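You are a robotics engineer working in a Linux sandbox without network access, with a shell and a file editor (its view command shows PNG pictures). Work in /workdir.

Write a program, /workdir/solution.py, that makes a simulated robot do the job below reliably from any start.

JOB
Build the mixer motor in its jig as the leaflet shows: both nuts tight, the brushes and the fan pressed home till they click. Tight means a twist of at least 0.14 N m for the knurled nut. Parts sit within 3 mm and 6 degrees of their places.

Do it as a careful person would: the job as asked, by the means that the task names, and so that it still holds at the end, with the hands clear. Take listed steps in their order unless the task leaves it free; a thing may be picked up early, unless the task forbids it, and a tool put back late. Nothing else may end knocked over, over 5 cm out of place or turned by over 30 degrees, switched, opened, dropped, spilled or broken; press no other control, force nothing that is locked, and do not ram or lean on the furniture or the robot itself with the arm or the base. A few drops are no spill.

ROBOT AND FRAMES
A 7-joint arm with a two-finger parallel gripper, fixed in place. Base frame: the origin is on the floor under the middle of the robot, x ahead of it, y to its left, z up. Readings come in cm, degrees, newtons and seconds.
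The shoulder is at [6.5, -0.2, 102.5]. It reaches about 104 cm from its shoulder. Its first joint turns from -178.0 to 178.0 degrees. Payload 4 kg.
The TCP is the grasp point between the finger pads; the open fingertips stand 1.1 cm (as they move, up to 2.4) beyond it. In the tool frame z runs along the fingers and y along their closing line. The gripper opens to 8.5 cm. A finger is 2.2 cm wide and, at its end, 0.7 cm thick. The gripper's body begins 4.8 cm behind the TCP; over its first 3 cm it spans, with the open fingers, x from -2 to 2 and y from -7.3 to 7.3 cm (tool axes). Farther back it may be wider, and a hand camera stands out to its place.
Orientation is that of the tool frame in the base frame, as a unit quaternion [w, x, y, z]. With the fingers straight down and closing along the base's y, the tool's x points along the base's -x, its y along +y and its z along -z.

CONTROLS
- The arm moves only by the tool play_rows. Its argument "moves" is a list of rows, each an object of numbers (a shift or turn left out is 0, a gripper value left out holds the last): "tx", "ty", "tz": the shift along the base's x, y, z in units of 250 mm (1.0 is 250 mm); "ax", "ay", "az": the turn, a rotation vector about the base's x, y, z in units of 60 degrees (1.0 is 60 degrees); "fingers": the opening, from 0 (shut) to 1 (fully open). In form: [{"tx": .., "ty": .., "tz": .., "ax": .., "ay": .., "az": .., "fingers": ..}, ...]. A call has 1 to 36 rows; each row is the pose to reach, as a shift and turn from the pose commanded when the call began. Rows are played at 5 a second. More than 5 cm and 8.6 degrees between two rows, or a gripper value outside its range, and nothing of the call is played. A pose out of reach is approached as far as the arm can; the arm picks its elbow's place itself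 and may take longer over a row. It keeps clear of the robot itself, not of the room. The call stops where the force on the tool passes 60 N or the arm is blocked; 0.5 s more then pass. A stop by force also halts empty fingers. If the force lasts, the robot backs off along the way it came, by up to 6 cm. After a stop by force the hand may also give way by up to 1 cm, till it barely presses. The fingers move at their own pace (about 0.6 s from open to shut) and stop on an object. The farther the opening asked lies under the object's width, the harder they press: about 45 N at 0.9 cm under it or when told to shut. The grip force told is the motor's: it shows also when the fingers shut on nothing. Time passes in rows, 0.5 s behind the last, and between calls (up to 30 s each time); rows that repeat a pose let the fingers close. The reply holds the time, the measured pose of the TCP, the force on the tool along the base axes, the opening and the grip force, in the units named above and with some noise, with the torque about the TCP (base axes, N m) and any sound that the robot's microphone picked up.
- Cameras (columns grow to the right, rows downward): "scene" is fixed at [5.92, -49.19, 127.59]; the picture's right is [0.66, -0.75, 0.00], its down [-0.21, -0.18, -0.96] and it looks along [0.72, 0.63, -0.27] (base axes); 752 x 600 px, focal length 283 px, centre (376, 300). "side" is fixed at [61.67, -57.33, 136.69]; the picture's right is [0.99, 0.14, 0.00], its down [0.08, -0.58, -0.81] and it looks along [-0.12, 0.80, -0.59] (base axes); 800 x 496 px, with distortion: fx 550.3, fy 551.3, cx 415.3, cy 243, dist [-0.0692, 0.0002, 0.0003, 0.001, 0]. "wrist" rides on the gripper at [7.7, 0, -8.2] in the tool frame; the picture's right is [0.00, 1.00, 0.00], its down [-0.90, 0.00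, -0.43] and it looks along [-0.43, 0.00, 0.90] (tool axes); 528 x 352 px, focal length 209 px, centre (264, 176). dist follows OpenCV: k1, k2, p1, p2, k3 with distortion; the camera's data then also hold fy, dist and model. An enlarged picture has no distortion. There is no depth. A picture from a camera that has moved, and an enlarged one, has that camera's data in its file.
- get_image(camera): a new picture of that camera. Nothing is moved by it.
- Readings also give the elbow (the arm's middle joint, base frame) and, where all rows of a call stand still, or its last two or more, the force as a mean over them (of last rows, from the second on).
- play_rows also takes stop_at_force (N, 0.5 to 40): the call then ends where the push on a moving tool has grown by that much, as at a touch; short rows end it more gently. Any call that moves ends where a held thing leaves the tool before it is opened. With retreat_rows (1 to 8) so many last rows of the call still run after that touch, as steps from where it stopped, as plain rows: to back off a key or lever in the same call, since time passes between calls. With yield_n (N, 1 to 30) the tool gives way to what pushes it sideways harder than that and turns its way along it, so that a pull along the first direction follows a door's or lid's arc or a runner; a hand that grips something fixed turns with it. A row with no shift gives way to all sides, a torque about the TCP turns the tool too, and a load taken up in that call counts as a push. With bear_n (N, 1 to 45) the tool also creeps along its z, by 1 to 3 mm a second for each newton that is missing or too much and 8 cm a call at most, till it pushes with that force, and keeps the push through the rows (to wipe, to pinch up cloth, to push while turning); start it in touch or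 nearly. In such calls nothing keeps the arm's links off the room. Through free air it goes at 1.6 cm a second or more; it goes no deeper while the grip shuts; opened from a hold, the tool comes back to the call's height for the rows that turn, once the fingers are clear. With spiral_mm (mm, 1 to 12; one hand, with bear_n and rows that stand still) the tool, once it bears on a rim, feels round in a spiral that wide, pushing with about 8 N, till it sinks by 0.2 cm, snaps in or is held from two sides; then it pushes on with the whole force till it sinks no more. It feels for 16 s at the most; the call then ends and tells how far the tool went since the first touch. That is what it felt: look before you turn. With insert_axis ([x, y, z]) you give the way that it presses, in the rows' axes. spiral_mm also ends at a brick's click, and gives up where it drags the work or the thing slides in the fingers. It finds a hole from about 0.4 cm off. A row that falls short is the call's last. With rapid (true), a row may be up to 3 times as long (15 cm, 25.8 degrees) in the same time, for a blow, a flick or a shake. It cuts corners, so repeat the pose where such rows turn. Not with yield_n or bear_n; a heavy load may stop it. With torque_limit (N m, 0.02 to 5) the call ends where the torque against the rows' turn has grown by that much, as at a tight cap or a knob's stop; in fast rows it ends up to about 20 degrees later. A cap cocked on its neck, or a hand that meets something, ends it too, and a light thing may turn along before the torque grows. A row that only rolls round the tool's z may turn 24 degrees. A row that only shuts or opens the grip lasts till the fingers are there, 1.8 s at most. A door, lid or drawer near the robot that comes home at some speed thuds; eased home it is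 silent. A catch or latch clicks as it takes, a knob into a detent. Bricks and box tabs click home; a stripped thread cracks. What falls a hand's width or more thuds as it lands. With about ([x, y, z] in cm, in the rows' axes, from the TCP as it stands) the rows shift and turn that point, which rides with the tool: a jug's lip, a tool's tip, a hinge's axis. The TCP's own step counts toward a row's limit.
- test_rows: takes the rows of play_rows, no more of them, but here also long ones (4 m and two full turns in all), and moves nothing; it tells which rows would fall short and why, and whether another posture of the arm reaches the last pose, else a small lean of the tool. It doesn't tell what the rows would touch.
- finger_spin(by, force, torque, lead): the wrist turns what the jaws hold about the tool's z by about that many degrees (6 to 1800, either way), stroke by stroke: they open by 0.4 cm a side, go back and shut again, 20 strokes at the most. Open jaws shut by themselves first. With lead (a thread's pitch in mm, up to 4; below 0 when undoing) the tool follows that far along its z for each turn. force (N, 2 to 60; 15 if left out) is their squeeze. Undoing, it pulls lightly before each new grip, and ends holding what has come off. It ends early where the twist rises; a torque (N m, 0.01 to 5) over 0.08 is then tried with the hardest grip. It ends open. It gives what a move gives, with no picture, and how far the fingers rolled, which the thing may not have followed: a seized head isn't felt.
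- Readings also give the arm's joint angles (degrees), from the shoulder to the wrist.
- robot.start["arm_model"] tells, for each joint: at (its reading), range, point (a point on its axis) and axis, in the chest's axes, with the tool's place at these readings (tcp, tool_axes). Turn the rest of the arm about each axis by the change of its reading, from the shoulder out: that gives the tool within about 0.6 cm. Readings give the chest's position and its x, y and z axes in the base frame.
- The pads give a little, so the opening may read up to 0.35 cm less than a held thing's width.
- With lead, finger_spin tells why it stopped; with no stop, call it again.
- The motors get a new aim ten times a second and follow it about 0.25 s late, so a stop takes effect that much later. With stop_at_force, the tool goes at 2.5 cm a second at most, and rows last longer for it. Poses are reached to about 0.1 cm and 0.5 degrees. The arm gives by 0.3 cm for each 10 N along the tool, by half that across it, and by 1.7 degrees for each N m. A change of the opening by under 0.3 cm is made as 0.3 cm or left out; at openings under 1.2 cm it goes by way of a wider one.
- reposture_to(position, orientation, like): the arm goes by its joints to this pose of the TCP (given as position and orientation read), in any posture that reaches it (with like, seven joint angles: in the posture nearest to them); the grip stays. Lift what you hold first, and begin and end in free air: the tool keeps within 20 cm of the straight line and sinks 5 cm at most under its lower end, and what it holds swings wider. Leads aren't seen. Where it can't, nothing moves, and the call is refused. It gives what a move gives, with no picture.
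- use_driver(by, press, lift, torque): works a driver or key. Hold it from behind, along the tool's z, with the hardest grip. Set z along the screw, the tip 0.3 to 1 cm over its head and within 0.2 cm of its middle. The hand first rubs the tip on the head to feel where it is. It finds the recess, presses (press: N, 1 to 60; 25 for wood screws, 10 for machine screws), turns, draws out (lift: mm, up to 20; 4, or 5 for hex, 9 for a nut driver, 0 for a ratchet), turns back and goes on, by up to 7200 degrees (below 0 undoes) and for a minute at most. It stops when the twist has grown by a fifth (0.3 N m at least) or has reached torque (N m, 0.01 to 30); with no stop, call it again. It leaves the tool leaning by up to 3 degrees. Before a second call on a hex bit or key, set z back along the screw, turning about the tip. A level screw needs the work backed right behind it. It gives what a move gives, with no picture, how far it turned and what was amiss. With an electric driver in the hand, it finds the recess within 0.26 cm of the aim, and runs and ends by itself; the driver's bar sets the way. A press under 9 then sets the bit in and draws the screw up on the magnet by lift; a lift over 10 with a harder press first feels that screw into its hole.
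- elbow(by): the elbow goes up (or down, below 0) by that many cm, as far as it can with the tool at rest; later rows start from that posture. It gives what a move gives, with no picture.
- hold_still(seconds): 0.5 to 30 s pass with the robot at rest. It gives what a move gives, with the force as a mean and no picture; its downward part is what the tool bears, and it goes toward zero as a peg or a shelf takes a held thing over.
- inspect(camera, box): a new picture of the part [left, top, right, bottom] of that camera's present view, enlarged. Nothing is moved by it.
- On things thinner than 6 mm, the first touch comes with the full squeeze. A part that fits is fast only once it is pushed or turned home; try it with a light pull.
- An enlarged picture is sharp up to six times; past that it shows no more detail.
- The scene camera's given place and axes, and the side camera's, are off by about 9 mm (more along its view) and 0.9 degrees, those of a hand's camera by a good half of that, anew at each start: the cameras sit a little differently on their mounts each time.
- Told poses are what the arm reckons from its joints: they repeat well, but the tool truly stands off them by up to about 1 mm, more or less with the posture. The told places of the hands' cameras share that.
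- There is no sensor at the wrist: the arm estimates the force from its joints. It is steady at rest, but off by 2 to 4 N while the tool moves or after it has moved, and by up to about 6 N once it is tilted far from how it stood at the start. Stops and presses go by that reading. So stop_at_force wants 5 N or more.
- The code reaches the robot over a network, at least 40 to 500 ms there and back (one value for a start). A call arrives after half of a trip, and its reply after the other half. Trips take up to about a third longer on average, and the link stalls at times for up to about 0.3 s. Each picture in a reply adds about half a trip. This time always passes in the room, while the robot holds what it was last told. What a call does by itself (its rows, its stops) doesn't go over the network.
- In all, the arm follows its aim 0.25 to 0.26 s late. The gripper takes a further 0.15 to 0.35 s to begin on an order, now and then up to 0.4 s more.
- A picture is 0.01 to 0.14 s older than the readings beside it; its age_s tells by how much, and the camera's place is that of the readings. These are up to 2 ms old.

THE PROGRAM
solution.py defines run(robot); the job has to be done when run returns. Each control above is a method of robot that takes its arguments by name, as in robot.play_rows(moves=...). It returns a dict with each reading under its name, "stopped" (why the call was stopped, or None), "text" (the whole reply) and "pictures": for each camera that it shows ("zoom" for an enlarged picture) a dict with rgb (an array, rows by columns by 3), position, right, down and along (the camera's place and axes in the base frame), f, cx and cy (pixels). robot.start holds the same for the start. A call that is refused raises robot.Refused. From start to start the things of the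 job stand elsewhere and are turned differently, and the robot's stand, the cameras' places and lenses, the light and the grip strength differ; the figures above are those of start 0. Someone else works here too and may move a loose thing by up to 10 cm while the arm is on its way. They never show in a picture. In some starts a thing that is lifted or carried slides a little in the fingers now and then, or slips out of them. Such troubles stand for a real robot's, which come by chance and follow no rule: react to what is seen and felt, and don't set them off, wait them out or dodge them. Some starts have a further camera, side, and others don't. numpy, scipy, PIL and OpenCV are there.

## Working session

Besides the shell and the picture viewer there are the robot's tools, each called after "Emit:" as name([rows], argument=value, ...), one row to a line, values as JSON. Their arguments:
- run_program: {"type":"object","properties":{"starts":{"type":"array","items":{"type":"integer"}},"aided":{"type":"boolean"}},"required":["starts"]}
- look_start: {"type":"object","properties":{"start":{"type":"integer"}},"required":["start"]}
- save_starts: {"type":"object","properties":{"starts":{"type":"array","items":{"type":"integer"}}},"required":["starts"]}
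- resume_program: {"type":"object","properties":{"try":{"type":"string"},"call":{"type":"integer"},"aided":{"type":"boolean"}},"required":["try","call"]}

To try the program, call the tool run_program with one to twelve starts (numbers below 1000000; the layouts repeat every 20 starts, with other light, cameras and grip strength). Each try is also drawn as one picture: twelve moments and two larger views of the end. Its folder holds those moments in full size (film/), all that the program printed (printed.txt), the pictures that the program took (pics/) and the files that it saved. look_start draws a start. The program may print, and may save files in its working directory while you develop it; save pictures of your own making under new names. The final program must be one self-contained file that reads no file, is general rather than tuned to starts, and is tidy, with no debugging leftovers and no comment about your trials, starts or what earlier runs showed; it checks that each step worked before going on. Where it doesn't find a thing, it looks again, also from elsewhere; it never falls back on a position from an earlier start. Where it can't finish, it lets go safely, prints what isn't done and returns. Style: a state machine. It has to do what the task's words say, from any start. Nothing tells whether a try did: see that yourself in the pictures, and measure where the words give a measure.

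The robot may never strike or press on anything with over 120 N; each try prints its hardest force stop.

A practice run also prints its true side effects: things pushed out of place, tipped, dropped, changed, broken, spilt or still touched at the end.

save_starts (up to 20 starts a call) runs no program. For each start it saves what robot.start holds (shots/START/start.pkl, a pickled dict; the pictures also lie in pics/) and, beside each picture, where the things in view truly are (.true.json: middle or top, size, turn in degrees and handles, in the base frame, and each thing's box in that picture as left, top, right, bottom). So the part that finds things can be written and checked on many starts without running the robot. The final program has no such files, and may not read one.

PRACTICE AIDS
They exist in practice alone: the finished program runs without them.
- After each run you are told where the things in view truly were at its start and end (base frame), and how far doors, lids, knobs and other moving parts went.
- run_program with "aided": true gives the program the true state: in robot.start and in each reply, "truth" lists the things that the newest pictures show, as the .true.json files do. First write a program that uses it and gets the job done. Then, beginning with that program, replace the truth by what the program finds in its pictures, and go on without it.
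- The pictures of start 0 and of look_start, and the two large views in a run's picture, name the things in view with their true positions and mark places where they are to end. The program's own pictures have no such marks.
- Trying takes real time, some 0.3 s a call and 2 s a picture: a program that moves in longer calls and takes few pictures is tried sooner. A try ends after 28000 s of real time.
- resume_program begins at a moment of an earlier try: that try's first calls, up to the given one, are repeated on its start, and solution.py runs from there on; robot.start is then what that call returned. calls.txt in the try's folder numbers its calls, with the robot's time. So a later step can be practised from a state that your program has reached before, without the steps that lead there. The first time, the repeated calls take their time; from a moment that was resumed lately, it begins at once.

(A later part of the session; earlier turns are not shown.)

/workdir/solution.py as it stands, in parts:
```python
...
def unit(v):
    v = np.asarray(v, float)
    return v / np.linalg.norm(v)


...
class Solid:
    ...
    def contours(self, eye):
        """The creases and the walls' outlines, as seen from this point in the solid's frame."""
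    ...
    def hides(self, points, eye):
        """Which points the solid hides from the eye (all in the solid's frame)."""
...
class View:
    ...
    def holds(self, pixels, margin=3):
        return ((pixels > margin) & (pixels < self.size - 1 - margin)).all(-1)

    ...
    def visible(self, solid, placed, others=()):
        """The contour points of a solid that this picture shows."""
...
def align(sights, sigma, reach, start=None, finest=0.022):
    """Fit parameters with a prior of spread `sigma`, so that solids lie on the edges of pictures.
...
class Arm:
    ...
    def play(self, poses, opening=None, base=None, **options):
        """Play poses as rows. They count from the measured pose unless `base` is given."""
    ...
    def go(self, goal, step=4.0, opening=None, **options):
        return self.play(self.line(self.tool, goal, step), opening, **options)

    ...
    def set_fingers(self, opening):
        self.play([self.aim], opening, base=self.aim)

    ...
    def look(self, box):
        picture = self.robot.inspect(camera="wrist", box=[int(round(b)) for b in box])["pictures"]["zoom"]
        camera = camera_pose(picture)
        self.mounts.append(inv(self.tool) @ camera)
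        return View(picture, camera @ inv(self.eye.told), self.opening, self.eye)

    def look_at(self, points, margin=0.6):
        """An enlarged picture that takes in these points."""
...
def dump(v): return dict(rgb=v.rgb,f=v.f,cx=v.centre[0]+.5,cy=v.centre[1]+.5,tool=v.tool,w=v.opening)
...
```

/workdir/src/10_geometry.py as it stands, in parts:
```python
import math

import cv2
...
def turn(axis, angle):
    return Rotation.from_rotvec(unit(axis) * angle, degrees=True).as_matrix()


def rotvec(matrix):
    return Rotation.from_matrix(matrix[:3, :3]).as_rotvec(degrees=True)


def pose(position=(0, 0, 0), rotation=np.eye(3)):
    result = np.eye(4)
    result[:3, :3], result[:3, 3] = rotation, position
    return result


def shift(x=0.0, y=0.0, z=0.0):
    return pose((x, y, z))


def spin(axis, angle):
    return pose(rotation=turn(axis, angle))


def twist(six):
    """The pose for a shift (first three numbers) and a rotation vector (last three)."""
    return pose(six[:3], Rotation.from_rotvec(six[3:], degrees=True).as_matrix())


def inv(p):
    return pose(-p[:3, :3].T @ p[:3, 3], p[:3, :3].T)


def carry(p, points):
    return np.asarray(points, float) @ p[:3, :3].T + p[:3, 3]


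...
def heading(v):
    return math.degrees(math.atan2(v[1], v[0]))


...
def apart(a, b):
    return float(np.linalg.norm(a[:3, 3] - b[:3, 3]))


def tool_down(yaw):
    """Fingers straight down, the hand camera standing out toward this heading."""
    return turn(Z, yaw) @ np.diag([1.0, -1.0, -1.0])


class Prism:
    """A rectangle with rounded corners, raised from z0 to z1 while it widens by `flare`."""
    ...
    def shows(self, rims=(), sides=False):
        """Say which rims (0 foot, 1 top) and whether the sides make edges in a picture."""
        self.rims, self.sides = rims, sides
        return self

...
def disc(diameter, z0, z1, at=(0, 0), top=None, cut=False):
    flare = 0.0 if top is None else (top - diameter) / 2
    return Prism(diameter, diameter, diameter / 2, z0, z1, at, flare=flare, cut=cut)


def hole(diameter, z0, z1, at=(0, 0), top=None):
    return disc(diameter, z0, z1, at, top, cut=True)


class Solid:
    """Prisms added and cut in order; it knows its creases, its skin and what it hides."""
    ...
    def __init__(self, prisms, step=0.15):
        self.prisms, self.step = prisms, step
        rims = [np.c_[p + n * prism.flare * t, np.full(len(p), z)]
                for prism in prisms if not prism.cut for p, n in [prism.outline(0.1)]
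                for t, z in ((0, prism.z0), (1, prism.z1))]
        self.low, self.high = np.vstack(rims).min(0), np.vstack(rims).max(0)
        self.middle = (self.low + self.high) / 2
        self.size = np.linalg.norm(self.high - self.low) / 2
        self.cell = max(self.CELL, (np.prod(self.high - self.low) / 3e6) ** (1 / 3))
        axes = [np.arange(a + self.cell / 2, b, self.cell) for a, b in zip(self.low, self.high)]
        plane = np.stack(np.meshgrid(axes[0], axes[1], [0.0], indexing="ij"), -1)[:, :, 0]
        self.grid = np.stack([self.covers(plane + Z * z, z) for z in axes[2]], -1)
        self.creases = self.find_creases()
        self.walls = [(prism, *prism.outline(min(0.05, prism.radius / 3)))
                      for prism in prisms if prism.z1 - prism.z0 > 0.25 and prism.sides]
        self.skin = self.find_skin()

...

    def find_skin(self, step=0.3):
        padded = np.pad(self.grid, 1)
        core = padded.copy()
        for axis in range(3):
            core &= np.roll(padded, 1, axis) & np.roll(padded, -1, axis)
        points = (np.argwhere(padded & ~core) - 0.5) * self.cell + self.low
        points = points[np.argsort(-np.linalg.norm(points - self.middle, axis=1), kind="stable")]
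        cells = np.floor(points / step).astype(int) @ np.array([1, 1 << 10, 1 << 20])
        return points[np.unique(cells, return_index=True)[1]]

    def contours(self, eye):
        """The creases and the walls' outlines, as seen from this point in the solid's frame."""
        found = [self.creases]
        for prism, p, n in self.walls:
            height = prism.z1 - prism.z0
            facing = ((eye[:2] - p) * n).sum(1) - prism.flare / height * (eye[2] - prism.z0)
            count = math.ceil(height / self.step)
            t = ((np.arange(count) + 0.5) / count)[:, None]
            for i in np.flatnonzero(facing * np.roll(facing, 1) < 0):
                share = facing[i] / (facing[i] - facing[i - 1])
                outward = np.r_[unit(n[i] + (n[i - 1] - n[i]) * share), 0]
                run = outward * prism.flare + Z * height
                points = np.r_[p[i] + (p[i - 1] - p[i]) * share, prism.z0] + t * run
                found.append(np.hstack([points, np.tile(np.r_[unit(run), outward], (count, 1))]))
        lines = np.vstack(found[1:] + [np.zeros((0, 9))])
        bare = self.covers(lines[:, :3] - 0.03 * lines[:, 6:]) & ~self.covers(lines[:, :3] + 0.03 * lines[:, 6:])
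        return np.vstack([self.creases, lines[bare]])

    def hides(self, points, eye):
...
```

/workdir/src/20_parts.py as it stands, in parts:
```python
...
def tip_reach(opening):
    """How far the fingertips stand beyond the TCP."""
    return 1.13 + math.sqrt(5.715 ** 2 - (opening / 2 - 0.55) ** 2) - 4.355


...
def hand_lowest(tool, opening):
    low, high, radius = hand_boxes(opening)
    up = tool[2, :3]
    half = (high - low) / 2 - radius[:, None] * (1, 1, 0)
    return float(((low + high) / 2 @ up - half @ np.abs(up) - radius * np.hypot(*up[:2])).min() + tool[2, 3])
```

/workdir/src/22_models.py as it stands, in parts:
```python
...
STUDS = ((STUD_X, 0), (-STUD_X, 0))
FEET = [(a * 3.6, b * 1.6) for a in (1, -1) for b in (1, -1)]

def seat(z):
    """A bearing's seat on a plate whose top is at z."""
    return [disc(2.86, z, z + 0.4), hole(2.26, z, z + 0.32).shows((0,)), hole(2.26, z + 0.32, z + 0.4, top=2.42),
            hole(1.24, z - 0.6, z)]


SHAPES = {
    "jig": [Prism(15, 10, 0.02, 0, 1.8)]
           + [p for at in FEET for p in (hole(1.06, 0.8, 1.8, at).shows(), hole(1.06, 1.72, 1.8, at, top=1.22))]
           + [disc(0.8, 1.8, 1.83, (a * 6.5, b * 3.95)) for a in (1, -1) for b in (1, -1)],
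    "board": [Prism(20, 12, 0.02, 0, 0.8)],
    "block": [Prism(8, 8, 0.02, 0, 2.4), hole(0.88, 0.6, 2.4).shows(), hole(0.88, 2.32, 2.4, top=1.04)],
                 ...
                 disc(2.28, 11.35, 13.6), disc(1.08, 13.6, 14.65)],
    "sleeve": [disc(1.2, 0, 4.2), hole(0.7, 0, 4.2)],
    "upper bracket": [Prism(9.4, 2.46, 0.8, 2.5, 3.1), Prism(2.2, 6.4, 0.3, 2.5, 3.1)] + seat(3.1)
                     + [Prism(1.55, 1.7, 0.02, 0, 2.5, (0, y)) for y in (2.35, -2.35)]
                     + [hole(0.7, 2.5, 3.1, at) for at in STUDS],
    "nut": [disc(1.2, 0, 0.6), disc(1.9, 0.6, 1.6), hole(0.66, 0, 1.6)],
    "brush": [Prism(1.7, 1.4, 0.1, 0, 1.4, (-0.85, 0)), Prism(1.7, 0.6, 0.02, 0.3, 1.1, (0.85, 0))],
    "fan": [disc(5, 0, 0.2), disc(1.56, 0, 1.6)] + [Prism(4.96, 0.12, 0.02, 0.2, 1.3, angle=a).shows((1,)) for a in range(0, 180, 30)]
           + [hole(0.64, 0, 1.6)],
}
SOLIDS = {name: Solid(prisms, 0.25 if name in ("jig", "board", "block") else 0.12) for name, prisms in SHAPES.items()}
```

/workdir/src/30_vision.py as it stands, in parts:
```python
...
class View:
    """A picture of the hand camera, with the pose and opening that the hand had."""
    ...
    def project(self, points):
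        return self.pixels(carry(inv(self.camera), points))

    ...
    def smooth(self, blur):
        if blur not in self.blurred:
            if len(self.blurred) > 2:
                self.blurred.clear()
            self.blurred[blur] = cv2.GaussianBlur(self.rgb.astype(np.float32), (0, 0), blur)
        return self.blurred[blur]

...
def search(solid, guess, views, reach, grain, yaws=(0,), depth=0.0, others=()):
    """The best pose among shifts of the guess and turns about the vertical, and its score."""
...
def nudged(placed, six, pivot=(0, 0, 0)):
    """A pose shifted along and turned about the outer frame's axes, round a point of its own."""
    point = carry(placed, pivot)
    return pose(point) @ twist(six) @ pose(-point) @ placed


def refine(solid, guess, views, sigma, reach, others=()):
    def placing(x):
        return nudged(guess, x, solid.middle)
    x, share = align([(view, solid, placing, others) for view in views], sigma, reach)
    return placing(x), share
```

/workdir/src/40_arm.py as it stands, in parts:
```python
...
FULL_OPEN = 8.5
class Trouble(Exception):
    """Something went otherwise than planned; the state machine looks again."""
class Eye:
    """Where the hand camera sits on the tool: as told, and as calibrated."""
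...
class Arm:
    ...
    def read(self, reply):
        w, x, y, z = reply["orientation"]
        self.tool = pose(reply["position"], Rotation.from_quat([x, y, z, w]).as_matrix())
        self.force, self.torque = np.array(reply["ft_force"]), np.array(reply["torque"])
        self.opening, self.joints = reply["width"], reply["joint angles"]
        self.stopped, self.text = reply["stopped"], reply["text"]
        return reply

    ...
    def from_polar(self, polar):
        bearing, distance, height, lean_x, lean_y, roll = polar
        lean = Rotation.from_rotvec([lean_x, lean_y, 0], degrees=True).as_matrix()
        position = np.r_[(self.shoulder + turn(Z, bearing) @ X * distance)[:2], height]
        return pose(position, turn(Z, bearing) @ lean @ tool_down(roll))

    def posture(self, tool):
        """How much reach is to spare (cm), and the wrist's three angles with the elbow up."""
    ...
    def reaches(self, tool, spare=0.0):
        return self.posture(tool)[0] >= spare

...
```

View /tmp/m1.png

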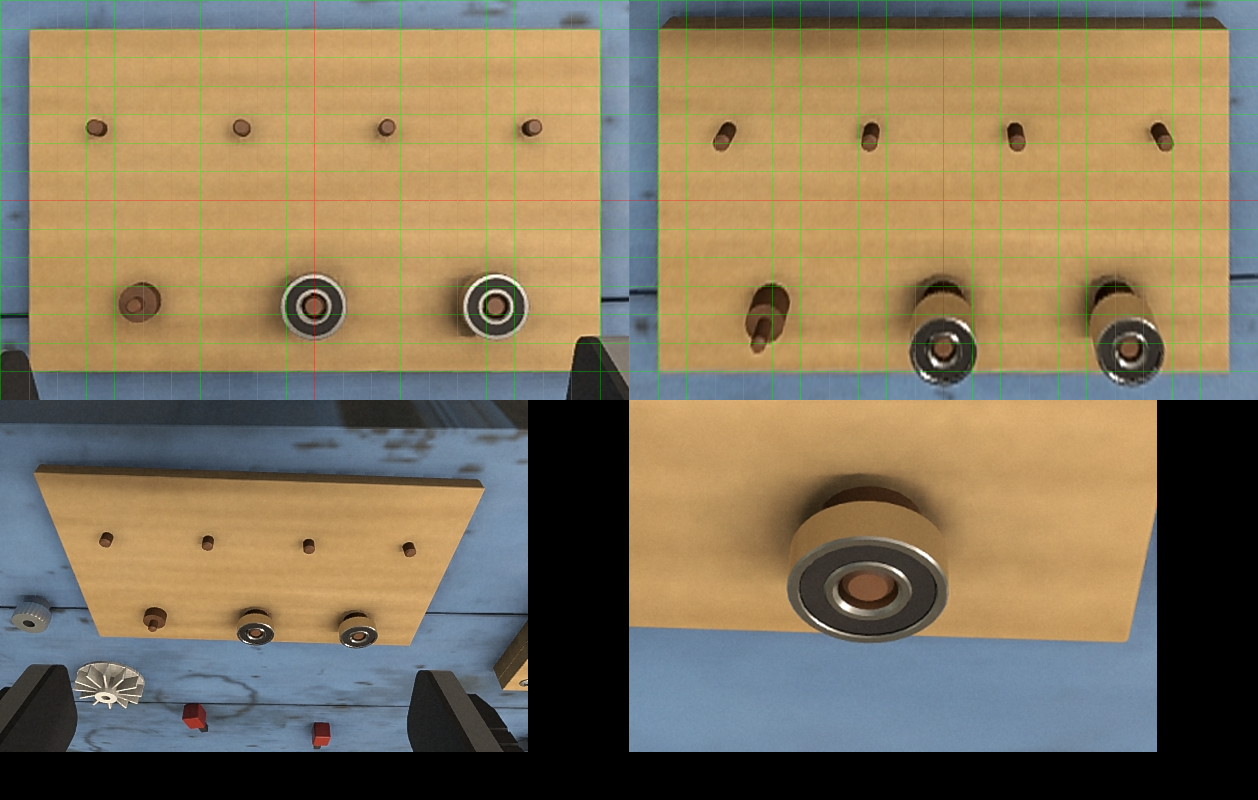

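```bash
cd /workdir; python - <<'E'
import re
s=open('src/22_models.py').read()
s=s.replace('hole(1.24, z - 0.6, z)','hole(1.2, z - 0.6, z)')
s=s.replace('''"board": [Prism(20, 12, 0.02, 0, 0.8)],''','''"board": [Prism(20, 12, 0.02, 0, 0.8)] + [disc(0.55, 0.8, 1.4, (x, -2.5)) for x in (-7.5, -2.5, 2.5, 7.5)]
             + [p for at in PEGS for p in (disc(1.4, 0.8, 1.4, at), disc(0.55, 1.4, 2.0, at))],
    "leaflet": [Prism(42, 29.7, 0.02, -0.2, 0, (0, 14.85))],''')
s=s.replace('FEET = [','PEGS = [(x, 3.5) for x in (-6, 0, 6)]\nFEET = [')
s=s.replace('hole(0.7, 0, 4.2)]','hole(0.66, 0, 4.2).shows(), hole(0.66, 4.12, 4.2, top=0.82).shows((1,))]')
s=s.replace('''[Prism(1.55, 1.7, 0.02, 0, 2.5, (0, y)) for y in (2.35, -2.35)]''','''[Prism(1.66, 1.7, 0.02, 0, 2.5, (0, y)) for y in (2.35, -2.35)]''')
s=s.replace('disc(1.2, 0, 0.6), disc(1.9, 0.6, 1.6)','disc(1.25, 0, 0.65), disc(1.9, 0.65, 1.6)')
s=s.replace('Prism(1.7, 0.6, 0.02, 0.3, 1.1, (0.85, 0))','Prism(1.7, 0.6, 0.02, 0.4, 1.0, (0.85, 0))')
s=s.replace('''[disc(5, 0, 0.2), disc(1.56, 0, 1.6)] + [Prism(4.96, 0.12, 0.02, 0.2, 1.3, angle=a).shows((1,)) for a in range(0, 180, 30)]
           + [hole(0.64, 0, 1.6)]''','''[disc(5, 0.05, 0.24), disc(1.6, 0, 1.6)]
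           + [Prism(4.96, 0.14, 0.02, 0.24, 1.22, angle=a).shows((1,)) for a in range(0, 180, 30)] + [hole(0.64, 0, 1.6)]''')
s=s.replace('''SOLIDS = {name: Solid(prisms, 0.25 if name in ("jig", "board", "block") else 0.12) for name, prisms in SHAPES.items()}''',
'''COARSE = {"jig": 0.25, "board": 0.25, "block": 0.25, "leaflet": 0.6}
SOLIDS = {name: Solid(prisms, COARSE.get(name, 0.12)) for name, prisms in SHAPES.items()}''')
open('src/22_models.py','w').write(s)
s=open('src/10_geometry.py').read()
s=s.replace('import math\n','import copy\nimport math\nfrom collections import namedtuple\n',1)
s=s.replace('self.skin = self.find_skin()','self.skin = self.find_skin(max(0.3, 1.6 * step))\n        self.zone = (-np.inf, np.inf)')
s=s.replace('def find_skin(self, step=0.3):','def find_skin(self, step):')
s=s.replace('''        return np.vstack([self.creases, lines[bare]])
''','''        edges = np.vstack([self.creases, lines[bare]])
        return edges[(edges[:, 2] >= self.zone[0]) & (edges[:, 2] <= self.zone[1])]

    def between(self, z0, z1):
        """The same solid, showing only the contours between two heights."""
        part = copy.copy(self)
        part.zone = (z0, z1)
        return part
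''')
open('src/10_geometry.py','w').write(s)
E
cat > src/45_world.py <<'E'


# ---------------------------------------------------------------- what stands on the bench, and ways past it

class Thing:
    def __init__(self, kind, placed):
        self.kind, self.pose, self.fitted = kind, placed, False

    @property
    def solid(self):
        return SOLIDS[self.kind]

    @property
    def skin(self):
        return carry(self.pose, self.solid.skin)

    @property
    def centre(self):
        return carry(self.pose, self.solid.middle)


class Bench:
    def __init__(self, height):
        self.height, self.things = height, []

    def all(self, kind):
        return [thing for thing in self.things if thing.kind == kind]

    def screens(self, near, *ignored):
        """The things that may hide something near this point."""
        return [(thing.solid, thing.pose) for thing in self.things
                if thing not in ignored and np.linalg.norm(thing.centre - near) < thing.solid.size + 16]


class Room:
    """The free space over the bench, with some things left out and perhaps a load in the hand."""

    def __init__(self, bench, *ignored, load=None):
        self.height, self.load = bench.height, load
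        self.points = np.vstack([thing.skin for thing in bench.things if thing not in ignored] + [np.full((1, 3), 1e3)])
        self.tree = cKDTree(self.points)

    def hand_gap(self, tool, opening, most=3.0):
        return hand_gap(tool, opening, self.points, most)

    def gap(self, tool, opening, most=3.0):
        gap = min(self.hand_gap(tool, opening, most), hand_lowest(tool, opening) - self.height)
        if self.load is not None:
            points = carry(tool, self.load)
            gap = min(gap, points[:, 2].min() - self.height, self.tree.query(points, distance_upper_bound=most)[0].min())
        return gap


def strain(arm, tool):
    """What a pose costs the arm: little in the middle of its range, infinity beyond it."""
    spare, polar = arm.posture(tool)[0], arm.polar(tool)
    if spare < 0 or abs(polar[5]) > 163 or abs(polar[0]) > 112:
        return math.inf
    return max(0, 3 - spare) / 3 + (polar[5] / 150) ** 4


def eased(arm, start, goal, pace):
    """Poses from one polar pose to another, gently started and ended."""
    way = goal - start
    shift_rows = np.linalg.norm([math.radians(way[0]) * max(start[1], goal[1]), way[1], way[2]]) / pace
    turn_rows = (abs(way[0] + way[5]) + np.hypot(*way[3:5]) * (1 + abs(way[5]) / 90)) / 7.5
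    rows = max(shift_rows, turn_rows)
    if rows < 0.005:
        return []
    steps = np.r_[0.3, 0.7, np.ones(max(0, math.ceil(rows - 2))), 0.7, 0.3] if rows > 1 else np.ones(2)
    return [arm.from_polar(start + way * share) for share in np.cumsum(steps) / steps.sum()]


def raised(arm, polar, level):
    """The polar pose at this height, drawn in as far as the arm needs."""
    polar = polar.copy()
    polar[2] = level
    for change in sorted(np.arange(-16, 13, 1.0), key=abs):
        if arm.reaches(arm.from_polar(polar + np.eye(6)[1] * change), 0.2):
            return polar + np.eye(6)[1] * change
    return polar


def route(arm, room, goal, opening, pace=4.0):
    """A path to the goal that keeps clear of everything: direct, or else over the top."""
    start, end = arm.polar(arm.tool), arm.polar(goal)
    if abs(start[5]) > 120 and start[5] * arm.joints[6] > 0 and abs(arm.joints[6]) > 120:
        start[5] -= 360 * np.sign(start[5])
    first, last = room.gap(arm.tool, opening), room.gap(goal, opening)

    def slack(path, need):
        return min([room.gap(tool, opening, need + 0.1) - need for tool in path] + [0.0])

    def leg(a, b, need):
        checked = eased(arm, a, b, 1.2)
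        if not all(arm.reaches(tool, -0.3) for tool in checked[::3]):
            return -5.0
        return slack(checked, need)

    if min(first, last) > 1 and leg(start, end, min(first, last, 2.2) - 0.2) >= 0:
        return eased(arm, start, end, pace)
    best, best_slack = None, -math.inf
    for level in max(start[2], end[2]) + np.arange(0, 40, 3.0):
        up, over = raised(arm, start, level), raised(arm, end, level)
        for corners in ([start, up, over, end],
                        [start, up, np.r_[up[0], min(up[1], 52), level, 0, 0, up[5]],
                         np.r_[over[0], min(over[1], 52), level, 0, 0, over[5]], over, end]):
            needs = [min(first, 0.8) - 0.15] + [2.0] * (len(corners) - 3) + [min(last, 0.8) - 0.15]
            worst = min(leg(a, b, need) for a, b, need in zip(corners, corners[1:], needs))
            if worst > best_slack + 0.05 or worst >= 0:
                best, best_slack = corners, worst
            if worst >= 0:
                break
        if best_slack >= 0:
            break
    if best_slack < -0.6:
        raise Trouble("no free way for the arm")
    return [tool for a, b in zip(best, best[1:]) for tool in eased(arm, a, b, pace)]
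E
cat > src/60_grasp.py <<'E'


# ---------------------------------------------------------------- the steps, and grasps that suit them

# A grip pinches a line that runs along the part's z, from z0 to z1. `yaws` are the headings of the
# hand camera in the part's frame (None: any); the pads keep above `floor`.
Grip = namedtuple("Grip", "at z0 z1 floor width yaws cost")
ACROSS = (0, 180)
ALONG = (90, 270)
ASLANT = tuple(a + b for a in ACROSS for b in (-45, -30, -15, 15, 30, 45))
GRIPS = {
    "lower bracket": [Grip(at, 13.6, 16.5, 13.4, 0.58, yaws, cost) for at in STUDS for yaws, cost in ((ALONG, 0), (None, 0.6))],
    "bearing": [Grip((0, 0), 0, 0.7, 0.2, 2.2, None, 0)],
    "air baffle": [Grip((0, 0), 0, 1.7, 0.6, 6.1, ACROSS, 0), Grip((0, 0), 0, 1.7, 0.6, 6.1, ASLANT, 0.8)],
    "field coil": [Grip((0, 0), 3.8, 6.3, 3.5, 5.5, ACROSS, 0), Grip((0, 0), 3.8, 6.3, 3.5, 5.7, ASLANT, 1.5)],
    "armature": [Grip((0, 0), 11.5, 13.6, 10.9, 2.28, None, 0), Grip((0, 0), 6, 9, 3, 3.57, None, 3)],
    "sleeve": [Grip((0, 0), 2.2, 4.2, 1.2, 1.2, None, 0)],
    "upper bracket": [Grip((0, 0), 1.2, 3.1, 1.0, 6.4, ACROSS, 0)]
                     + [Grip((0, y), 1.2, 3.1, 0.8, 2.2, ALONG, 3) for y in (2.5, -2.5)],
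    "nut": [Grip((0, 0), 0.7, 1.6, 0.8, 1.9, None, 0)],
    "brush": [Grip((-1.35, 0), 0, 1.4, 0.2, 1.4, ACROSS, 0)],
    "fan": [Grip((0, 0), 0, 1.2, 0.1, 5.0, None, 0)],
}

# A step brings a part to one of its `homes` in the motor's frame, going along `way` for `lead` cm from
# where it first meets the motor. It may be let go `drops` short of home. `pitch` is the range of angles
# between the fingers and the part's axis, with the best in the middle.
Step = namedtuple("Step", "title kind homes way lead drops pitch")


def turned(home, step):
    return [home @ spin(Z, angle) for angle in range(0, 360, step)]


STEPS = [
    Step("lower bracket", "lower bracket", turned(shift(), 180), -Z, 1.0, (0,), (-15, 0, 35)),
    Step("lower bearing", "bearing", turned(shift(z=1.7), 15), -Z, 0.4, (0.22,), (30, 35, 50)),
    Step("air baffle", "air baffle", turned(shift(z=3.6), 180), -Z, 11.7, (0.5, 1.0, 1.5, 2.0), (-10, 0, 20)),
    Step("field coil", "field coil", turned(shift(z=4.4), 180), -Z, 11.4, (0,), (-10, 0, 20)),
    Step("armature", "armature", turned(shift(z=0.5), 15), -Z, 11.1, (0,), (-10, 0, 60)),
    *[Step("sleeve", "sleeve", turned(shift(x, 0, 10.7), 15), -Z, 6.0, (0, 0.5), (-10, 0, 50)) for x, _ in STUDS],
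    Step("upper bracket", "upper bracket", turned(shift(z=12.4), 180), -Z, 3.3, (0,), (-10, 0, 20)),
    Step("upper bearing", "bearing", turned(shift(z=15.5), 15), -Z, 2.7, (0.22,), (-10, 0, 25)),
    *[Step("nut", "nut", turned(shift(x, 0, 15.5), 15), -Z, 1.2, (1.1,), (0, 0, 0)) for x, _ in STUDS],
    *[Step("brush", "brush", [shift(0, 3.2 * side, 12.4) @ spin(Z, -90 * side)], -side * Y, 1.7, (0,), (0, 0, 0))
      for side in (1, -1)],
    Step("fan", "fan", turned(shift(z=16.7), 30), -Z, 1.5, (0,), (0, 0, 0)),
]
HOVER = 0.7
Grasp = namedtuple("Grasp", "hold grip pitch")      # `hold` is the tool's pose in the part's frame
Placing = namedtuple("Placing", "cost home drop")


def pad_corners(width):
    tip = tip_reach(width)
    return np.array([(x, 0, z) for x in (-1.1, 1.1) for z in (tip, tip - 3.8)])


def grasps(thing, arm, table, pitches):
    """Grasps from above that keep off the table, each with what it costs at first sight."""
    up = thing.pose[2, :3]
    outward = thing.pose[:3, :3].T @ (thing.centre - arm.shoulder) * (1, 1, 0)
    level = heading(up if np.hypot(*up[:2]) > 0.15 else outward)
    for grip in GRIPS[thing.kind]:
        tip, corners = tip_reach(grip.width), pad_corners(grip.width)
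        line = np.c_[np.tile(grip.at, (12, 1)), np.linspace(grip.z0, grip.z1, 12)]
        for yaw in grip.yaws or level + np.arange(0, 360, 15):
            for pitch in pitches:
                rotation = turn(Z, yaw) @ turn(Y, -pitch) @ tool_down(0)
                if rotation[:, 2] @ up > -0.45 or abs(rotation[:, 1] @ up) > 0.45:
                    continue
                for aside in (0,) if pitch == 0 and up[2] > 0.9 else (0, -0.4, 0.4, -0.75, 0.75):
                    hold = pose(line.mean(0) - rotation @ (aside, 0, tip - 1.4), rotation)
                    back = (table + 0.17 - hand_lowest(thing.pose @ hold, grip.width)) / -(rotation[:, 2] @ up)
                    if rotation[2, 2] < -0.2:
                        back = max(back, (grip.floor - carry(hold, corners)[:, 2].min()) / -rotation[2, 2])
                    hold = hold @ shift(z=-max(back, 0))
                    local = carry(inv(hold), line)
                    inside = (np.abs(local[:, 0]) < 1.0) & (local[:, 2] < tip - 0.03)
                    if inside.mean() > 0.3:
                        off_centre = abs(local[inside, 0].mean())
                        yield grip.cost + 1.5 * (1 - inside.mean()) + 0.2 * off_centre, Grasp(hold, grip, pitch)


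def tightness(gap, least=0.15):
    return math.inf if gap < least else 0.25 * max(0.0, 1 / gap - 1)


def open_wide(grip):
    return min(FULL_OPEN, grip.width + 1.2)


def pick_cost(thing, grasp, room):
    opening, tool = open_wide(grasp.grip), thing.pose @ grasp.hold
    if hand_gap(grasp.hold, opening, thing.solid.skin, 0.3) < 0.2:
        return math.inf
    return tightness(min(room.hand_gap(tool @ shift(z=-back), opening, 1.0) for back in (0, 2, 4.5)), 0.1)


def best_placing(arm, room, step, frame, hold, width):
    """The cheapest way to bring a part, held so, to one of the step's homes."""
    way, best = frame[:3, :3] @ step.way, Placing(math.inf, None, 0)
    costs = [max(strain(arm, pose(-way * back) @ frame @ home @ hold) for back in (0, step.lead + HOVER)) for home in step.homes]
    for cost, index in sorted(zip(costs, range(len(costs)))):
        for drop in step.drops:
            if cost + 0.3 * drop < best.cost:
                tool = frame @ step.homes[index] @ hold
                gap = min(room.hand_gap(pose(-way * back) @ tool, width + 0.8, 1.0)
                          for back in np.linspace(drop + 0.12, max(step.lead, 3), 3))
                best = min(best, Placing(cost + 0.3 * drop + tightness(gap, 0.08), step.homes[index], drop), key=lambda p: p.cost)
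    return best


def best_grasp(arm, room, thing, pitches, pitch_cost, place_cost):
    """The cheapest grasp, counting the pick and what follows it."""
    ranked = []
    for cost, grasp in grasps(thing, arm, room.height, pitches):
        tool = thing.pose @ grasp.hold
        cost += pitch_cost(grasp.pitch) + max(strain(arm, tool), strain(arm, shift(z=4) @ tool))
        if cost < math.inf:
            ranked.append((cost, grasp))
    best_cost, best = math.inf, None
    for cost, grasp in sorted(ranked, key=lambda pair: pair[0])[:400]:
        if cost < best_cost:
            cost += pick_cost(thing, grasp, room)
        if cost < best_cost:
            cost += place_cost(grasp)
        if cost < best_cost:
            best_cost, best = cost, grasp
    return best_cost, best


def grasp_for_step(arm, room, thing, step, frame):
    least, best, most = step.pitch
    known = {}

    def place_cost(grasp):
        hold = grasp.hold
        if len(step.homes) > 2:
            hold = spin(Z, -heading(hold[:, 1])) @ hold
        key = (np.round(hold, 2) + 0.0).tobytes()
        if key not in known:
            known[key] = best_placing(arm, room, step, frame, hold, grasp.grip.width).cost
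        return known[key]

    return best_grasp(arm, room, thing, range(least, most + 1, 5), lambda pitch: abs(pitch - best) / 25, place_cost)
E
cat > src/50_survey.py <<'E'


# ---------------------------------------------------------------- survey and calibration

def blue_mask(rgb):
    r, g, b = np.moveaxis(rgb.astype(np.float32) + 3, -1, 0)
    return (b > 1.25 * r) & (b > 1.04 * g)


def wood_mask(rgb):
    r, g, b = np.moveaxis(cv2.blur(rgb, (3, 3)).astype(np.float32) + 3, -1, 0)
    return (r > 1.45 * b) & (g > 0.68 * r) & (g > 1.2 * b)


def on_plane(view, pixels, height):
    camera = view.camera
    rays = np.c_[(pixels - view.centre) / view.f, np.ones(len(pixels))] @ camera[:3, :3].T
    return camera[:3, 3] + rays * (height - camera[2, 3]) / np.minimum(rays[:, 2:], -1e-3)


def table_height(views):
    """The height at which the views agree best on the marks of the blue table top."""
    marks = []
    for view in views:
        grey = np.log(view.smooth(1.5).sum(-1) + 10)
        table = cv2.blur(blue_mask(view.rgb).astype(np.float32), (21, 21)) > 0.8
        marks.append(np.where(table, np.clip(grey - cv2.GaussianBlur(grey, (0, 0), 6), -0.1, 0.1), 0).astype(np.float32))
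    pixels = np.stack(np.meshgrid(np.arange(4, views[0].size[0], 6), np.arange(4, views[0].size[1], 6)), -1).reshape(-1, 2)
    heights = views[0].camera[2, 3] - np.arange(22, 65, 0.4)
    scores = np.zeros(len(heights))
    for i, view in enumerate(views):
        own = marks[i][pixels[:, 1], pixels[:, 0]]
        spots = pixels[own != 0]
        for other, mark in zip(views[i + 1:i + 4], marks[i + 1:i + 4]):
            if len(spots) > 50 and apart(other.tool, view.tool) > 5:
                grid = np.stack([other.project(on_plane(view, spots, z)) for z in heights]).astype(np.float32)
                scores += cv2.remap(mark, grid[..., 0], grid[..., 1], cv2.INTER_LINEAR) @ own[own != 0]
    return float(heights[scores.argmax()])


def find_jig(views, table):
    """The best match to the jig among the patches of bare wood."""
    best = (None, 0.0)
    for view in views:
        for patch in cv2.findContours(wood_mask(view.rgb).astype(np.uint8), cv2.RETR_EXTERNAL, cv2.CHAIN_APPROX_SIMPLE)[0]:
            outline = on_plane(view, patch[:, 0].astype(float), table + 1.5)[:, :2].astype(np.float32)
            (x, y), (length, width), angle = cv2.minAreaRect(outline)
            if length < width:
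                length, width, angle = width, length, angle + 90
            if abs(length - 15.5) < 3 and abs(width - 10.5) < 3:
                found = search(SOLIDS["jig"], pose((x, y, table), turn(Z, angle)), [view], 1.8, 0.3, (-3, 0, 3), 1.8)
                best = max(best, found, key=lambda pair: pair[1])
    return best[0]


def calibrate(eye, views, jig):
    """Set the camera's mount so that all views agree on the jig. Returns the jig's pose and the misfit."""
    solid = SOLIDS["jig"]
    marks = np.array([(a * 6.5, b * 4, 1.8) for a in (1, -1) for b in (1, -1)] + [(*at, 1.8) for at in FEET])
    seen = []
    for view in views:
        placed, _ = search(solid, jig, [view], 2.4, 0.3, (-2.5, 0, 2.5), 2.1)
        placed, share = refine(solid, placed, [view], (1, 1, 1, 1.5, 1.5, 2), 0.5)
        if share > 0.4:
            seen.append((view, view.project(carry(placed, marks))))
    if len(seen) < 5:
        return jig, math.inf
    sigma = np.array([0.6, 0.6, 0.9, 0.6, 0.6, 0.6, 3, 3, 3, 5])

    def unpack(x):
        return eye.told @ twist(x[:6]), nudged(jig, np.r_[x[6:9], 0, 0, x[9]])

    def misfits(x):
        mount, placed = unpack(x)
        local = [carry(inv(view.tool @ mount) @ placed, marks) for view, _ in seen]
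        return np.concatenate([((view.pixels(p) - pixels) * p[:, 2:] / view.f).ravel() for (view, pixels), p in zip(seen, local)])

    x = least_squares(lambda x: np.r_[misfits(x) / 0.08, x / sigma], np.zeros(10), loss="soft_l1").x
    eye.mount, placed = unpack(x)
    eye.doubt = 0.25
    return placed, float(np.median(np.abs(misfits(x))))
E
python - <<'E'
import time
t=time.time()
exec(open('/workdir/dev/tools.py').read())
print('load',time.time()-t,{k:len(s.skin) for k,s in SOLIDS.items()})
for n in (0,3,6,9):
    d=pickle.load(open(f'/workdir/runs/008_start{n}/survey.pkl','rb'))
    eye=Eye(d['told']); t=time.time()
    vs=[View(s,s['tool'],s['w'],eye) for s in d['survey']]
    z=table_height(vs); t1=time.time()-t
    J=find_jig(vs,z); t2=time.time()-t
    J2,mis=calibrate(eye,[View(s,s['tool'],s['w'],eye) for s in d['cal']],J)
    print(n,z,J[:3,3],J2[:3,3],heading(J2[:,0]),mis,(inv(eye.told)@eye.mount)[:3,3],rotvec(inv(eye.told)@eye.mount),table_height(vs),round(t1,1),round(t2,1),round(time.time()-t,1))
E
```

```text
load 3.100255250930786 {'jig': 2492, 'board': 3116, 'leaflet': 1364, 'block': 1152, 'lower bracket': 2015, 'bearing': 124, 'air baffle': 1016, 'field coil': 3796, 'armature': 1726, 'sleeve': 224, 'upper bracket': 1332, 'nut': 208, 'brush': 166, 'fan': 792}
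0 72.74000000000008 [49.97  23.384 72.14 ] [49.731 25.128 72.082] 89.58007608326405 0.014015454554072455 [ 0.574 -0.173  1.111] [ 0.152 -0.329 -0.378] 72.01809757709663 0.5 0.7 2.2
3 72.84000000000007 [34.792 48.874 72.54 ] [35.196 49.391 71.901] 134.5180111335053 0.007897065133603422 [-0.107 -0.201  0.476] [ 0.453  0.327 -0.084] 71.94187934453294 0.5 0.7 2.2
6 72.42000000000007 [37.788 38.547 70.92 ] [38.698 38.745 72.   ] 134.4458192291697 0.013514559612676696 [ 0.31  -0.31  -0.462] [0.101 0.348 0.26 ] 72.03644646463155 0.5 0.7 2.3
9 71.26000000000008 [44.915 45.572 70.66 ] [45.789 45.778 71.964] 134.8986675750422 0.013109145368748482 [ 0.303 -0.466 -1.426] [-0.027  0.251  0.253] 71.81081413616221 0.4 0.6 2.1
```

```bash
cd /workdir; cat > src/70_hand.py <<'E'


# ---------------------------------------------------------------- the hand at work

class Worker:
    """Looking, carrying and gripping, with a record of the bench and of what the hand holds."""

    def __init__(self, robot):
        self.arm, self.bench = Arm(robot), None
        self.held = self.grasp = self.hold = None

    def room(self, *ignored):
        load = carry(inv(self.hold), self.held.solid.skin[::2]) if self.held else None
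        return Room(self.bench, self.held, *ignored, load=load)

    def travel(self, goal, opening=None):
        arm = self.arm
        width = max(arm.opening, opening or 0)
        if not arm.play(route(arm, self.room(), goal, width, 2.5 if self.held else 4.0), opening):
            raise Trouble("the arm was stopped on its way")
        if apart(arm.tool, goal) > 1.0:
            arm.go(goal, 2.0)
        if apart(arm.tool, goal) > 1.0:
            raise Trouble("the arm fell short")

    def settle(self, goal, within=0.03):
        """Correct the pose until the point `within` counts for is where it should be."""
        point = carry(inv(self.hold), (0, 0, 0)) if self.held else np.zeros(3)
        for _ in range(5):
            if np.linalg.norm(carry(goal, point) - carry(self.arm.tool, point)) < within and apart(goal, self.arm.tool) < 2 * within:
                break
            self.arm.go(goal, 0.5)

    # -- looking

    def viewpoints(self, point, distance):
        """Poses from which the hand camera has this point before it, clear of the fingers."""
        arm = self.arm
        bearing = arm.polar(pose(point))[0]
        ray = unit(arm.eye.mount[:3, :3] @ (0, -0.1, 1))
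        for lean in (0, -15, -30, -45, 15):
            for roll in range(-140, 141, 35):
                rotation = arm.from_polar([bearing, 1, 0, 0, lean, roll])[:3, :3]
                yield pose(point - rotation @ (arm.eye.mount[:3, 3] + ray * distance), rotation), abs(lean) / 60

    def view_of(self, thing, earlier=(), shown=None):
        """Go where the thing shows well, from a new side, and take its picture."""
        arm, room, shown = self.arm, self.room(), shown or thing.solid
        edges = shown.contours(carry(inv(thing.pose), thing.centre + 30 * Z))[:, :3]
        points = carry(thing.pose, edges)
        middle, size = (points.min(0) + points.max(0)) / 2, np.linalg.norm(np.ptp(points, axis=0)) / 2
        screens, ranked = self.bench.screens(middle, thing), []
        for extra in (0, 4, 8, 14):
            for tool, cost in self.viewpoints(middle, 15 + 1.3 * size + extra):
                sight = carry(tool, arm.eye.mount[:3, 3]) - middle
                cost += extra / 10 + strain(arm, tool) + apart(tool, arm.tool) / 60 + abs(arm.polar(tool)[5] - arm.polar(arm.tool)[5]) / 250
                cost += sum(max(0, 42 - between(sight, view.camera[:3, 3] - middle)) / 14 for view in earlier)
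                cost += max(0, between(sight, Z) - 35) / 15
                ranked.append((cost, tool))
        best_cost, best = math.inf, None
        for cost, tool in sorted(ranked, key=lambda pair: pair[0]):
            if cost < best_cost and room.gap(tool, FULL_OPEN) > 2.5:
                hidden = np.zeros(len(points[::8]), bool)
                for solid, at in screens:
                    hidden |= solid.hides(carry(inv(at), points[::8] + 0.1 * Z), carry(inv(at) @ tool, arm.eye.mount[:3, 3]))
                if cost + 4 * hidden.mean() < best_cost:
                    best_cost, best = cost + 4 * hidden.mean(), tool
        if best is None:
            raise Trouble(f"no place from which to see the {thing.kind}")
        self.travel(best, FULL_OPEN)
        return arm.look_at(points, 2.0)

    # -- gripping

    def take(self, thing, grasp, views):
        """Pick the thing up, after a last look at it from close by."""
        arm, opening = self.arm, open_wide(grasp.grip)
        self.travel(thing.pose @ grasp.hold @ shift(z=-4.5), opening)
        view = arm.look_at(thing.skin[::10], 0.8)
        screens = self.bench.screens(thing.centre, thing)
        placed, share = refine(thing.solid, thing.pose, [view], (0.15, 0.15, 0.02, 0.2, 0.2, 0.5), 0.3, screens)
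        note("pre-grasp", thing, placed, share, [view])
        if share < 0.35:
            raise Trouble(f"the {thing.kind} is no longer there")
        thing.pose = placed
        goal = thing.pose @ grasp.hold
        if not arm.go(goal @ shift(z=-0.0), 0.4, stop_at_force=7):
            arm.go(arm.tool @ shift(z=-4), 1.0)
            raise Trouble(f"the fingers met something at the {thing.kind}")
        self.settle(goal, 0.04)
        arm.set_fingers(max(0.0, grasp.grip.width - SQUEEZE.get(thing.kind, 1.0)))
        note("closed", width=arm.opening, want=grasp.grip.width, force=arm.force, err=arm.tool[:3, 3] - goal[:3, 3])
        if not -0.5 < arm.opening - grasp.grip.width < 0.25:
            arm.set_fingers(opening)
            arm.go(arm.tool @ shift(z=-4), 1.0)
            raise Trouble(f"the fingers missed the {thing.kind}")
        hold = inv(thing.pose) @ arm.tool
        hold = hold @ shift(y=carry(inv(hold), (*grasp.grip.at, grasp.grip.z1))[1])
        self.held, self.grasp, self.hold = thing, grasp, hold
        self.check_hold((0.08, 0.08, 0.01), 0.3)
        arm.go(shift(z=4) @ arm.tool, 0.7)

    def check_hold(self, slide=(0.03, 0.03, 0.3), tilt=2.0, view=None):
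        """See how the thing lies in the fingers. `slide` is how far it may have moved along x, y and z."""
        arm, thing, grip = self.arm, self.held, self.grasp.grip
        view = view or arm.look_at(carry(arm.tool @ inv(self.hold), thing.solid.skin[::10]), 0.8)
        guess = view.tool @ inv(self.hold)
        pivot, axes = carry(guess, (*grip.at, (grip.z0 + grip.z1) / 2)), view.tool[:3, :3]

        def placing(x):
            return pose(pivot) @ twist(np.r_[x[:3], axes[:, :2] @ x[3:5] + guess[:3, 2] * x[5]]) @ pose(-pivot) @ guess

        screens = self.bench.screens(pivot, thing)
        x, share = align([(view, thing.solid, placing, screens)], (*slide, 0.4, tilt, 1.0), 0.3)
        note("in hand", thing, placing(x), share, [view], x=x)
        self.hold = inv(placing(x)) @ view.tool
        thing.pose = placing(x)
        return share

    def let_go(self):
        arm, thing = self.arm, self.held
        thing.pose = arm.tool @ inv(self.hold)
        arm.set_fingers(min(FULL_OPEN, self.grasp.grip.width + 0.8))
        self.held = self.grasp = self.hold = None


SQUEEZE = {"air baffle": 0.6, "fan": 0.9}
E
cat > src/80_job.py <<'E'


# ---------------------------------------------------------------- the state machine

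class Job(Worker):
    def __init__(self, robot):
        super().__init__(robot)
        self.jig = self.part = self.views = self.placing = None
        self.done = []

    @property
    def step(self):
        return STEPS[len(self.done)]

    @property
    def frame(self):
        """The motor's frame: that of the lower bracket, once it stands in the jig."""
        return self.done[0].pose if self.done else self.jig.pose @ shift(z=0.8)

    def glide(self, polar):
        arm = self.arm
        if not arm.play(eased(arm, arm.polar(arm.tool), np.array(polar, float), 4.0), FULL_OPEN):
            raise Trouble("the arm was stopped on its way")

    def survey(self):
        arm, views = self.arm, []
        level = arm.shoulder[2] + 4.5
        for bearing in range(95, -32, -18):
            self.glide([bearing, 53, level, 0, -18, 0])
            views += [arm.look(box) for box in ([132, 0, 396, 176], [132, 164, 396, 340])]
            surveyed(self)
        self.views = views
        jig = find_jig(views, table_height(views))
        self.jig = Thing("jig", jig)
        return "calibrate"

    def calibrate(self):
        arm, views = self.arm, []
        bearing, top = arm.polar(self.jig.pose)[0], self.jig.pose[:3, 3] + 1.8 * Z
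        for roll, lean, height in ((-120, (0, 0), 22), (-120, (0, 0), 36), (0, (0, 0), 36), (0, (0, 0), 22),
                                   (0, (30, 0), 21), (0, (-30, 0), 21), (0, (0, -28), 21), (120, (0, 0), 22)):
            rotation = arm.from_polar([bearing, 1, 0, *lean, roll])[:3, :3]
            self.glide(arm.polar(pose(top + rotation[:, 2] * height / rotation[2, 2], rotation)))
            views.append(arm.look_at(self.jig.skin[::20], 2.0))
        self.jig.pose, misfit = calibrate(arm.eye, views, self.jig.pose)
        self.jig.fitted = True
        self.bench = Bench(self.jig.pose[2, 3])
        self.bench.things = [self.jig] + census(self)
        note("calibrated", jig=self.jig.pose[:3, 3], misfit=misfit)
        return "locate"

    def locate(self):
        loose = [thing for thing in self.bench.all(self.step.kind) if not thing.fitted]
        thing = self.part = min(loose, key=lambda thing: np.linalg.norm(thing.centre - self.jig.centre))
        self.views = [self.view_of(thing)]
        self.views.append(self.view_of(thing, self.views))
        screens = self.bench.screens(thing.centre, thing)
        placed, score = search(thing.solid, thing.pose, self.views, 0.6, 0.1, (0,), 0.1, screens)
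        placed, share = refine(thing.solid, placed, self.views, (0.3, 0.3, 0.1, 0.5, 0.5, 3), 0.3, screens)
        note("located", thing, placed, share, self.views, score=score)
        thing.pose = placed
        return "pick"

    def pick(self):
        cost, grasp = grasp_for_step(self.arm, self.room(self.part), self.part, self.step, self.frame)
        if grasp is None:
            raise Trouble("no grasp")
        note("grasp", cost=cost, pitch=grasp.pitch, hold=grasp.hold[:3, 3], polar=self.arm.polar(self.part.pose @ grasp.hold))
        self.take(self.part, grasp, self.views)
        return "bring"

    def goal(self, short):
        """The tool's pose with the part this far short of home."""
        return self.frame @ pose(-self.step.way * short) @ self.placing.home @ self.hold

    def bring(self):
        arm, step = self.arm, self.step
        self.check_hold()
        self.placing = best_placing(arm, self.room(), step, self.frame, self.hold, self.grasp.grip.width)
        if self.placing.home is None:
            raise Trouble("no placing")
        note("placing", cost=self.placing.cost, drop=self.placing.drop, polar=arm.polar(self.goal(0)))
        self.travel(self.goal(step.lead + HOVER))
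        return "insert"

    def aim(self):
        """Look at the part and its place together, and line them up."""
        arm, step = self.arm, self.step
        entry = carry(self.frame @ self.placing.home, self.held.solid.skin[::10])
        view = arm.look_at(np.vstack([carry(arm.tool @ inv(self.hold), self.held.solid.skin[::10]), entry - (self.frame[:3, :3] @ step.way) * step.lead * 0.8]), 1.0)
        self.check_hold(view=view)
        fitted = [self.jig] + self.done
        pivot = self.held.centre
        sights = [(view, thing.solid, lambda x, at=thing.pose: pose(pivot) @ twist(x) @ pose(-pivot) @ at, self.bench.screens(pivot, thing)) for thing in fitted]
        x, share = align(sights, (0.08, 0.08, 0.02, 0.1, 0.1, 0.2), 0.2)
        note("target", x=x, share=share, show=([view], [(t.solid, s[2](x)) for t, s in zip(fitted, sights)]))
        for thing, sight in zip(fitted, sights):
            thing.pose = sight[2](x)
        self.settle(self.goal(step.lead + 0.3))

    def shortfall(self):
        way = self.frame[:3, :3] @ self.step.way
        return float((self.goal(0)[:3, 3] - self.arm.tool[:3, 3]) @ way)

    def insert(self):
        arm, step = self.arm, self.step
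        self.aim()
        end = self.placing.drop or -0.25
        first = max(end, step.lead - 0.8)
        if arm.go(self.goal(first), 0.1, stop_at_force=6) and first > end:
            arm.go(self.goal(end), 0.3, stop_at_force=7)
        note("inserted", short=self.shortfall(), stopped=arm.stopped, force=arm.force, off=arm.tool[:3, 3] - self.goal(0)[:3, 3], text=arm.text[-200:])
        if self.shortfall() > self.placing.drop + 0.2:
            raise Trouble("stuck")
        return "release"

    def release(self):
        arm, thing = self.arm, self.held
        self.let_go()
        thing.pose = self.frame @ self.placing.home
        arm.go(shift(z=4) @ arm.tool, 0.8)
        return "verify"

    def verify(self):
        thing = self.part
        views = [self.view_of(thing)]
        views.append(self.view_of(thing, views))
        placed, share = refine(thing.solid, thing.pose, views, (0.1, 0.1, 0.2, 1, 1, 2), 0.4, self.bench.screens(thing.centre, thing))
        note("verified", thing, placed, share, views, local=(inv(self.frame) @ placed)[:3, 3], tilt=between(placed[:3, 2], Z))
        thing.pose, thing.fitted = placed, True
        self.done.append(thing)
        return "locate" if len(self.done) < len(STEPS) else None
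E
cat > dev/harness.py <<'E'


# ======== development harness
import pickle, sys, types, time, traceback, os
LOG = {'n': 0, 'file': None, 'robot': None, 'truth': {}}
def fmt(v):
    if isinstance(v, (np.ndarray, list, tuple)) and len(v) and not isinstance(v[0], str): return np.array2string(np.asarray(v, float), precision=2, suppress_small=True).replace('\n', '')
    return f'{v:.2f}' if isinstance(v, float) else str(v)
def log(*a):
    with open('log.txt', 'a') as f: print(f"[{LOG['robot'].calls}]", *a, file=f)
def note(what, thing=None, placed=None, share=None, views=(), show=None, **kw):
    s = what
    if thing is not None:
        s += f' {thing.kind} share {share:.2f} at {fmt(carry(placed, thing.solid.middle))} moved {fmt(carry(placed, thing.solid.middle) - thing.centre)} rot {fmt(rotvec(placed @ inv(thing.pose)))}'
        show = (views, [(thing.solid, placed)])
    elif share is not None: kw['share'] = share
    if show:
        ims = []
        for v in show[0]:
            im = np.ascontiguousarray(v.rgb.copy())
            for solid, at in show[1]:
                job = LOG['job']
                others = job.bench.screens(at[:3, 3], thing) if job.bench else []
                others = [(a, b) for a, b in others if not (a.prisms is solid.prisms and apart(b, at) < 1)]
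                e = v.visible(solid, at, others)
                for u, w in v.project(carry(at, e[:, :3])): cv2.circle(im, (int(u * 16), int(w * 16)), 12, (0, 255, 0), -1, cv2.LINE_AA, 4)
            ims.append(im)
        name = f"n{LOG['robot'].calls:04d}_{what.replace(' ', '')}.jpg"
        cv2.imwrite(name, np.hstack(ims)[..., ::-1])
    log(s, ' '.join(f'{k}={fmt(v)}' for k, v in kw.items()))
class Counting:
    def __init__(self, robot, calls=0): self._r, self.calls, self.start, self.Refused = robot, calls, robot.start, robot.Refused
    def __getattr__(self, name):
        f = getattr(self._r, name)
        def call(**kw):
            r = f(**kw); self.calls += 1
            for t in r.get('truth', []) or []:
                for k in [k for k in LOG['truth'] if k[0] == t['name'] and math.dist(k[1], t['centre']) < 1]: del LOG['truth'][k]
                LOG['truth'][t['name'], tuple(t['centre'])] = t
            return r
        return call
def surveyed(job): job.arm.read(job.arm.robot.hold_still(seconds=0.5))
NAMES = {"lower bracket": "lower bracket", "sealed bearing": "bearing", "mixer armature": "armature", "air baffle": "air baffle", "field coil": "field coil", "upper bracket": "upper bracket", "spacer sleeve": "sleeve", "knurled nut": "nut", "carbon brush": "brush", "cooling fan": "fan", "drilled block": "block", "parts board": "board", "leaflet": "leaflet"}
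def from_truth(t):
    kind = NAMES.get(t['name'])
    if not kind: return None
    R = turn(Z, t['yaw']); c = np.array(t['centre'], float)
    if kind == 'leaflet': return Thing(kind, pose(np.r_[c[:2], 72] - R @ Y * 9.65, R @ turn(X, 62.5)))
    if kind == 'brush': R = turn(Z, t['yaw'] + 90)
    elif t['tilt'] > 5: R = R @ turn(X, t['tilt'])
    return Thing(kind, pose(c - R @ SOLIDS[kind].middle, R))
def truth_census(job): return [x for x in map(from_truth, LOG['truth'].values()) if x]
if 'census' not in globals(): census = truth_census
class P(pickle.Pickler):
    def persistent_id(self, o):
        if isinstance(o, Counting): return 'robot'
        if isinstance(o, type) and o.__name__ in globals() and globals()[o.__name__] is o and o.__module__ == Thing.__module__: return 'class ' + o.__name__
        if isinstance(o, Solid) : return 'solid ' + [k for k, v in SOLIDS.items() if v.prisms is o.prisms][0]
class U(pickle.Unpickler):
    def persistent_load(self, i):
        return LOG['robot'] if i == 'robot' else globals()[i[6:]] if i.startswith('class') else SOLIDS[i[6:]]
View.__getstate__ = lambda self: {**self.__dict__, 'blurred': {}, 'fields': {}}
def run(robot):
    LOG['robot'] = r = Counting(robot)
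    if RESUME:
        job, state, r.calls = U(open(RESUME, 'rb')).load()
        state = FROM_STATE or state
    else: job, state = Job(r), 'survey'
    LOG['job'] = job; t0 = time.time()
    try:
        if 'hook' in globals(): state = hook(job, state)
        while state:
            log('==', state, STEPS[min(len(job.done), 13)].title, f't={time.time() - t0:.0f}')
            with open(f's{r.calls:04d}_{len(job.done)}_{state}.pkl', 'wb') as f: P(f).dump((job, state, r.calls))
            if STOP and (len(job.done), state) == STOP: break
            state = job.advance(state) if hasattr(job, 'advance') else getattr(job, state)()
    except Exception:
        log(traceback.format_exc()[-900:])
    print('done', len(job.done), state)
E
cat > mk.sh <<'E'
#!/bin/bash
# mk.sh [resume.pkl] [stop tuple] [from state] [hook file]
cd /workdir
{ cat src/*.py; echo "RESUME = '${1:+/workdir/runs/$1}'; STOP = ${2:-None}; FROM_STATE = '$3'"; cat dev/harness.py; [ -n "$4" ] && cat $4; } > solution.py
python -m py_compile solution.py
E
chmod +x mk.sh; ./mk.sh
```

```text
(no output)
```

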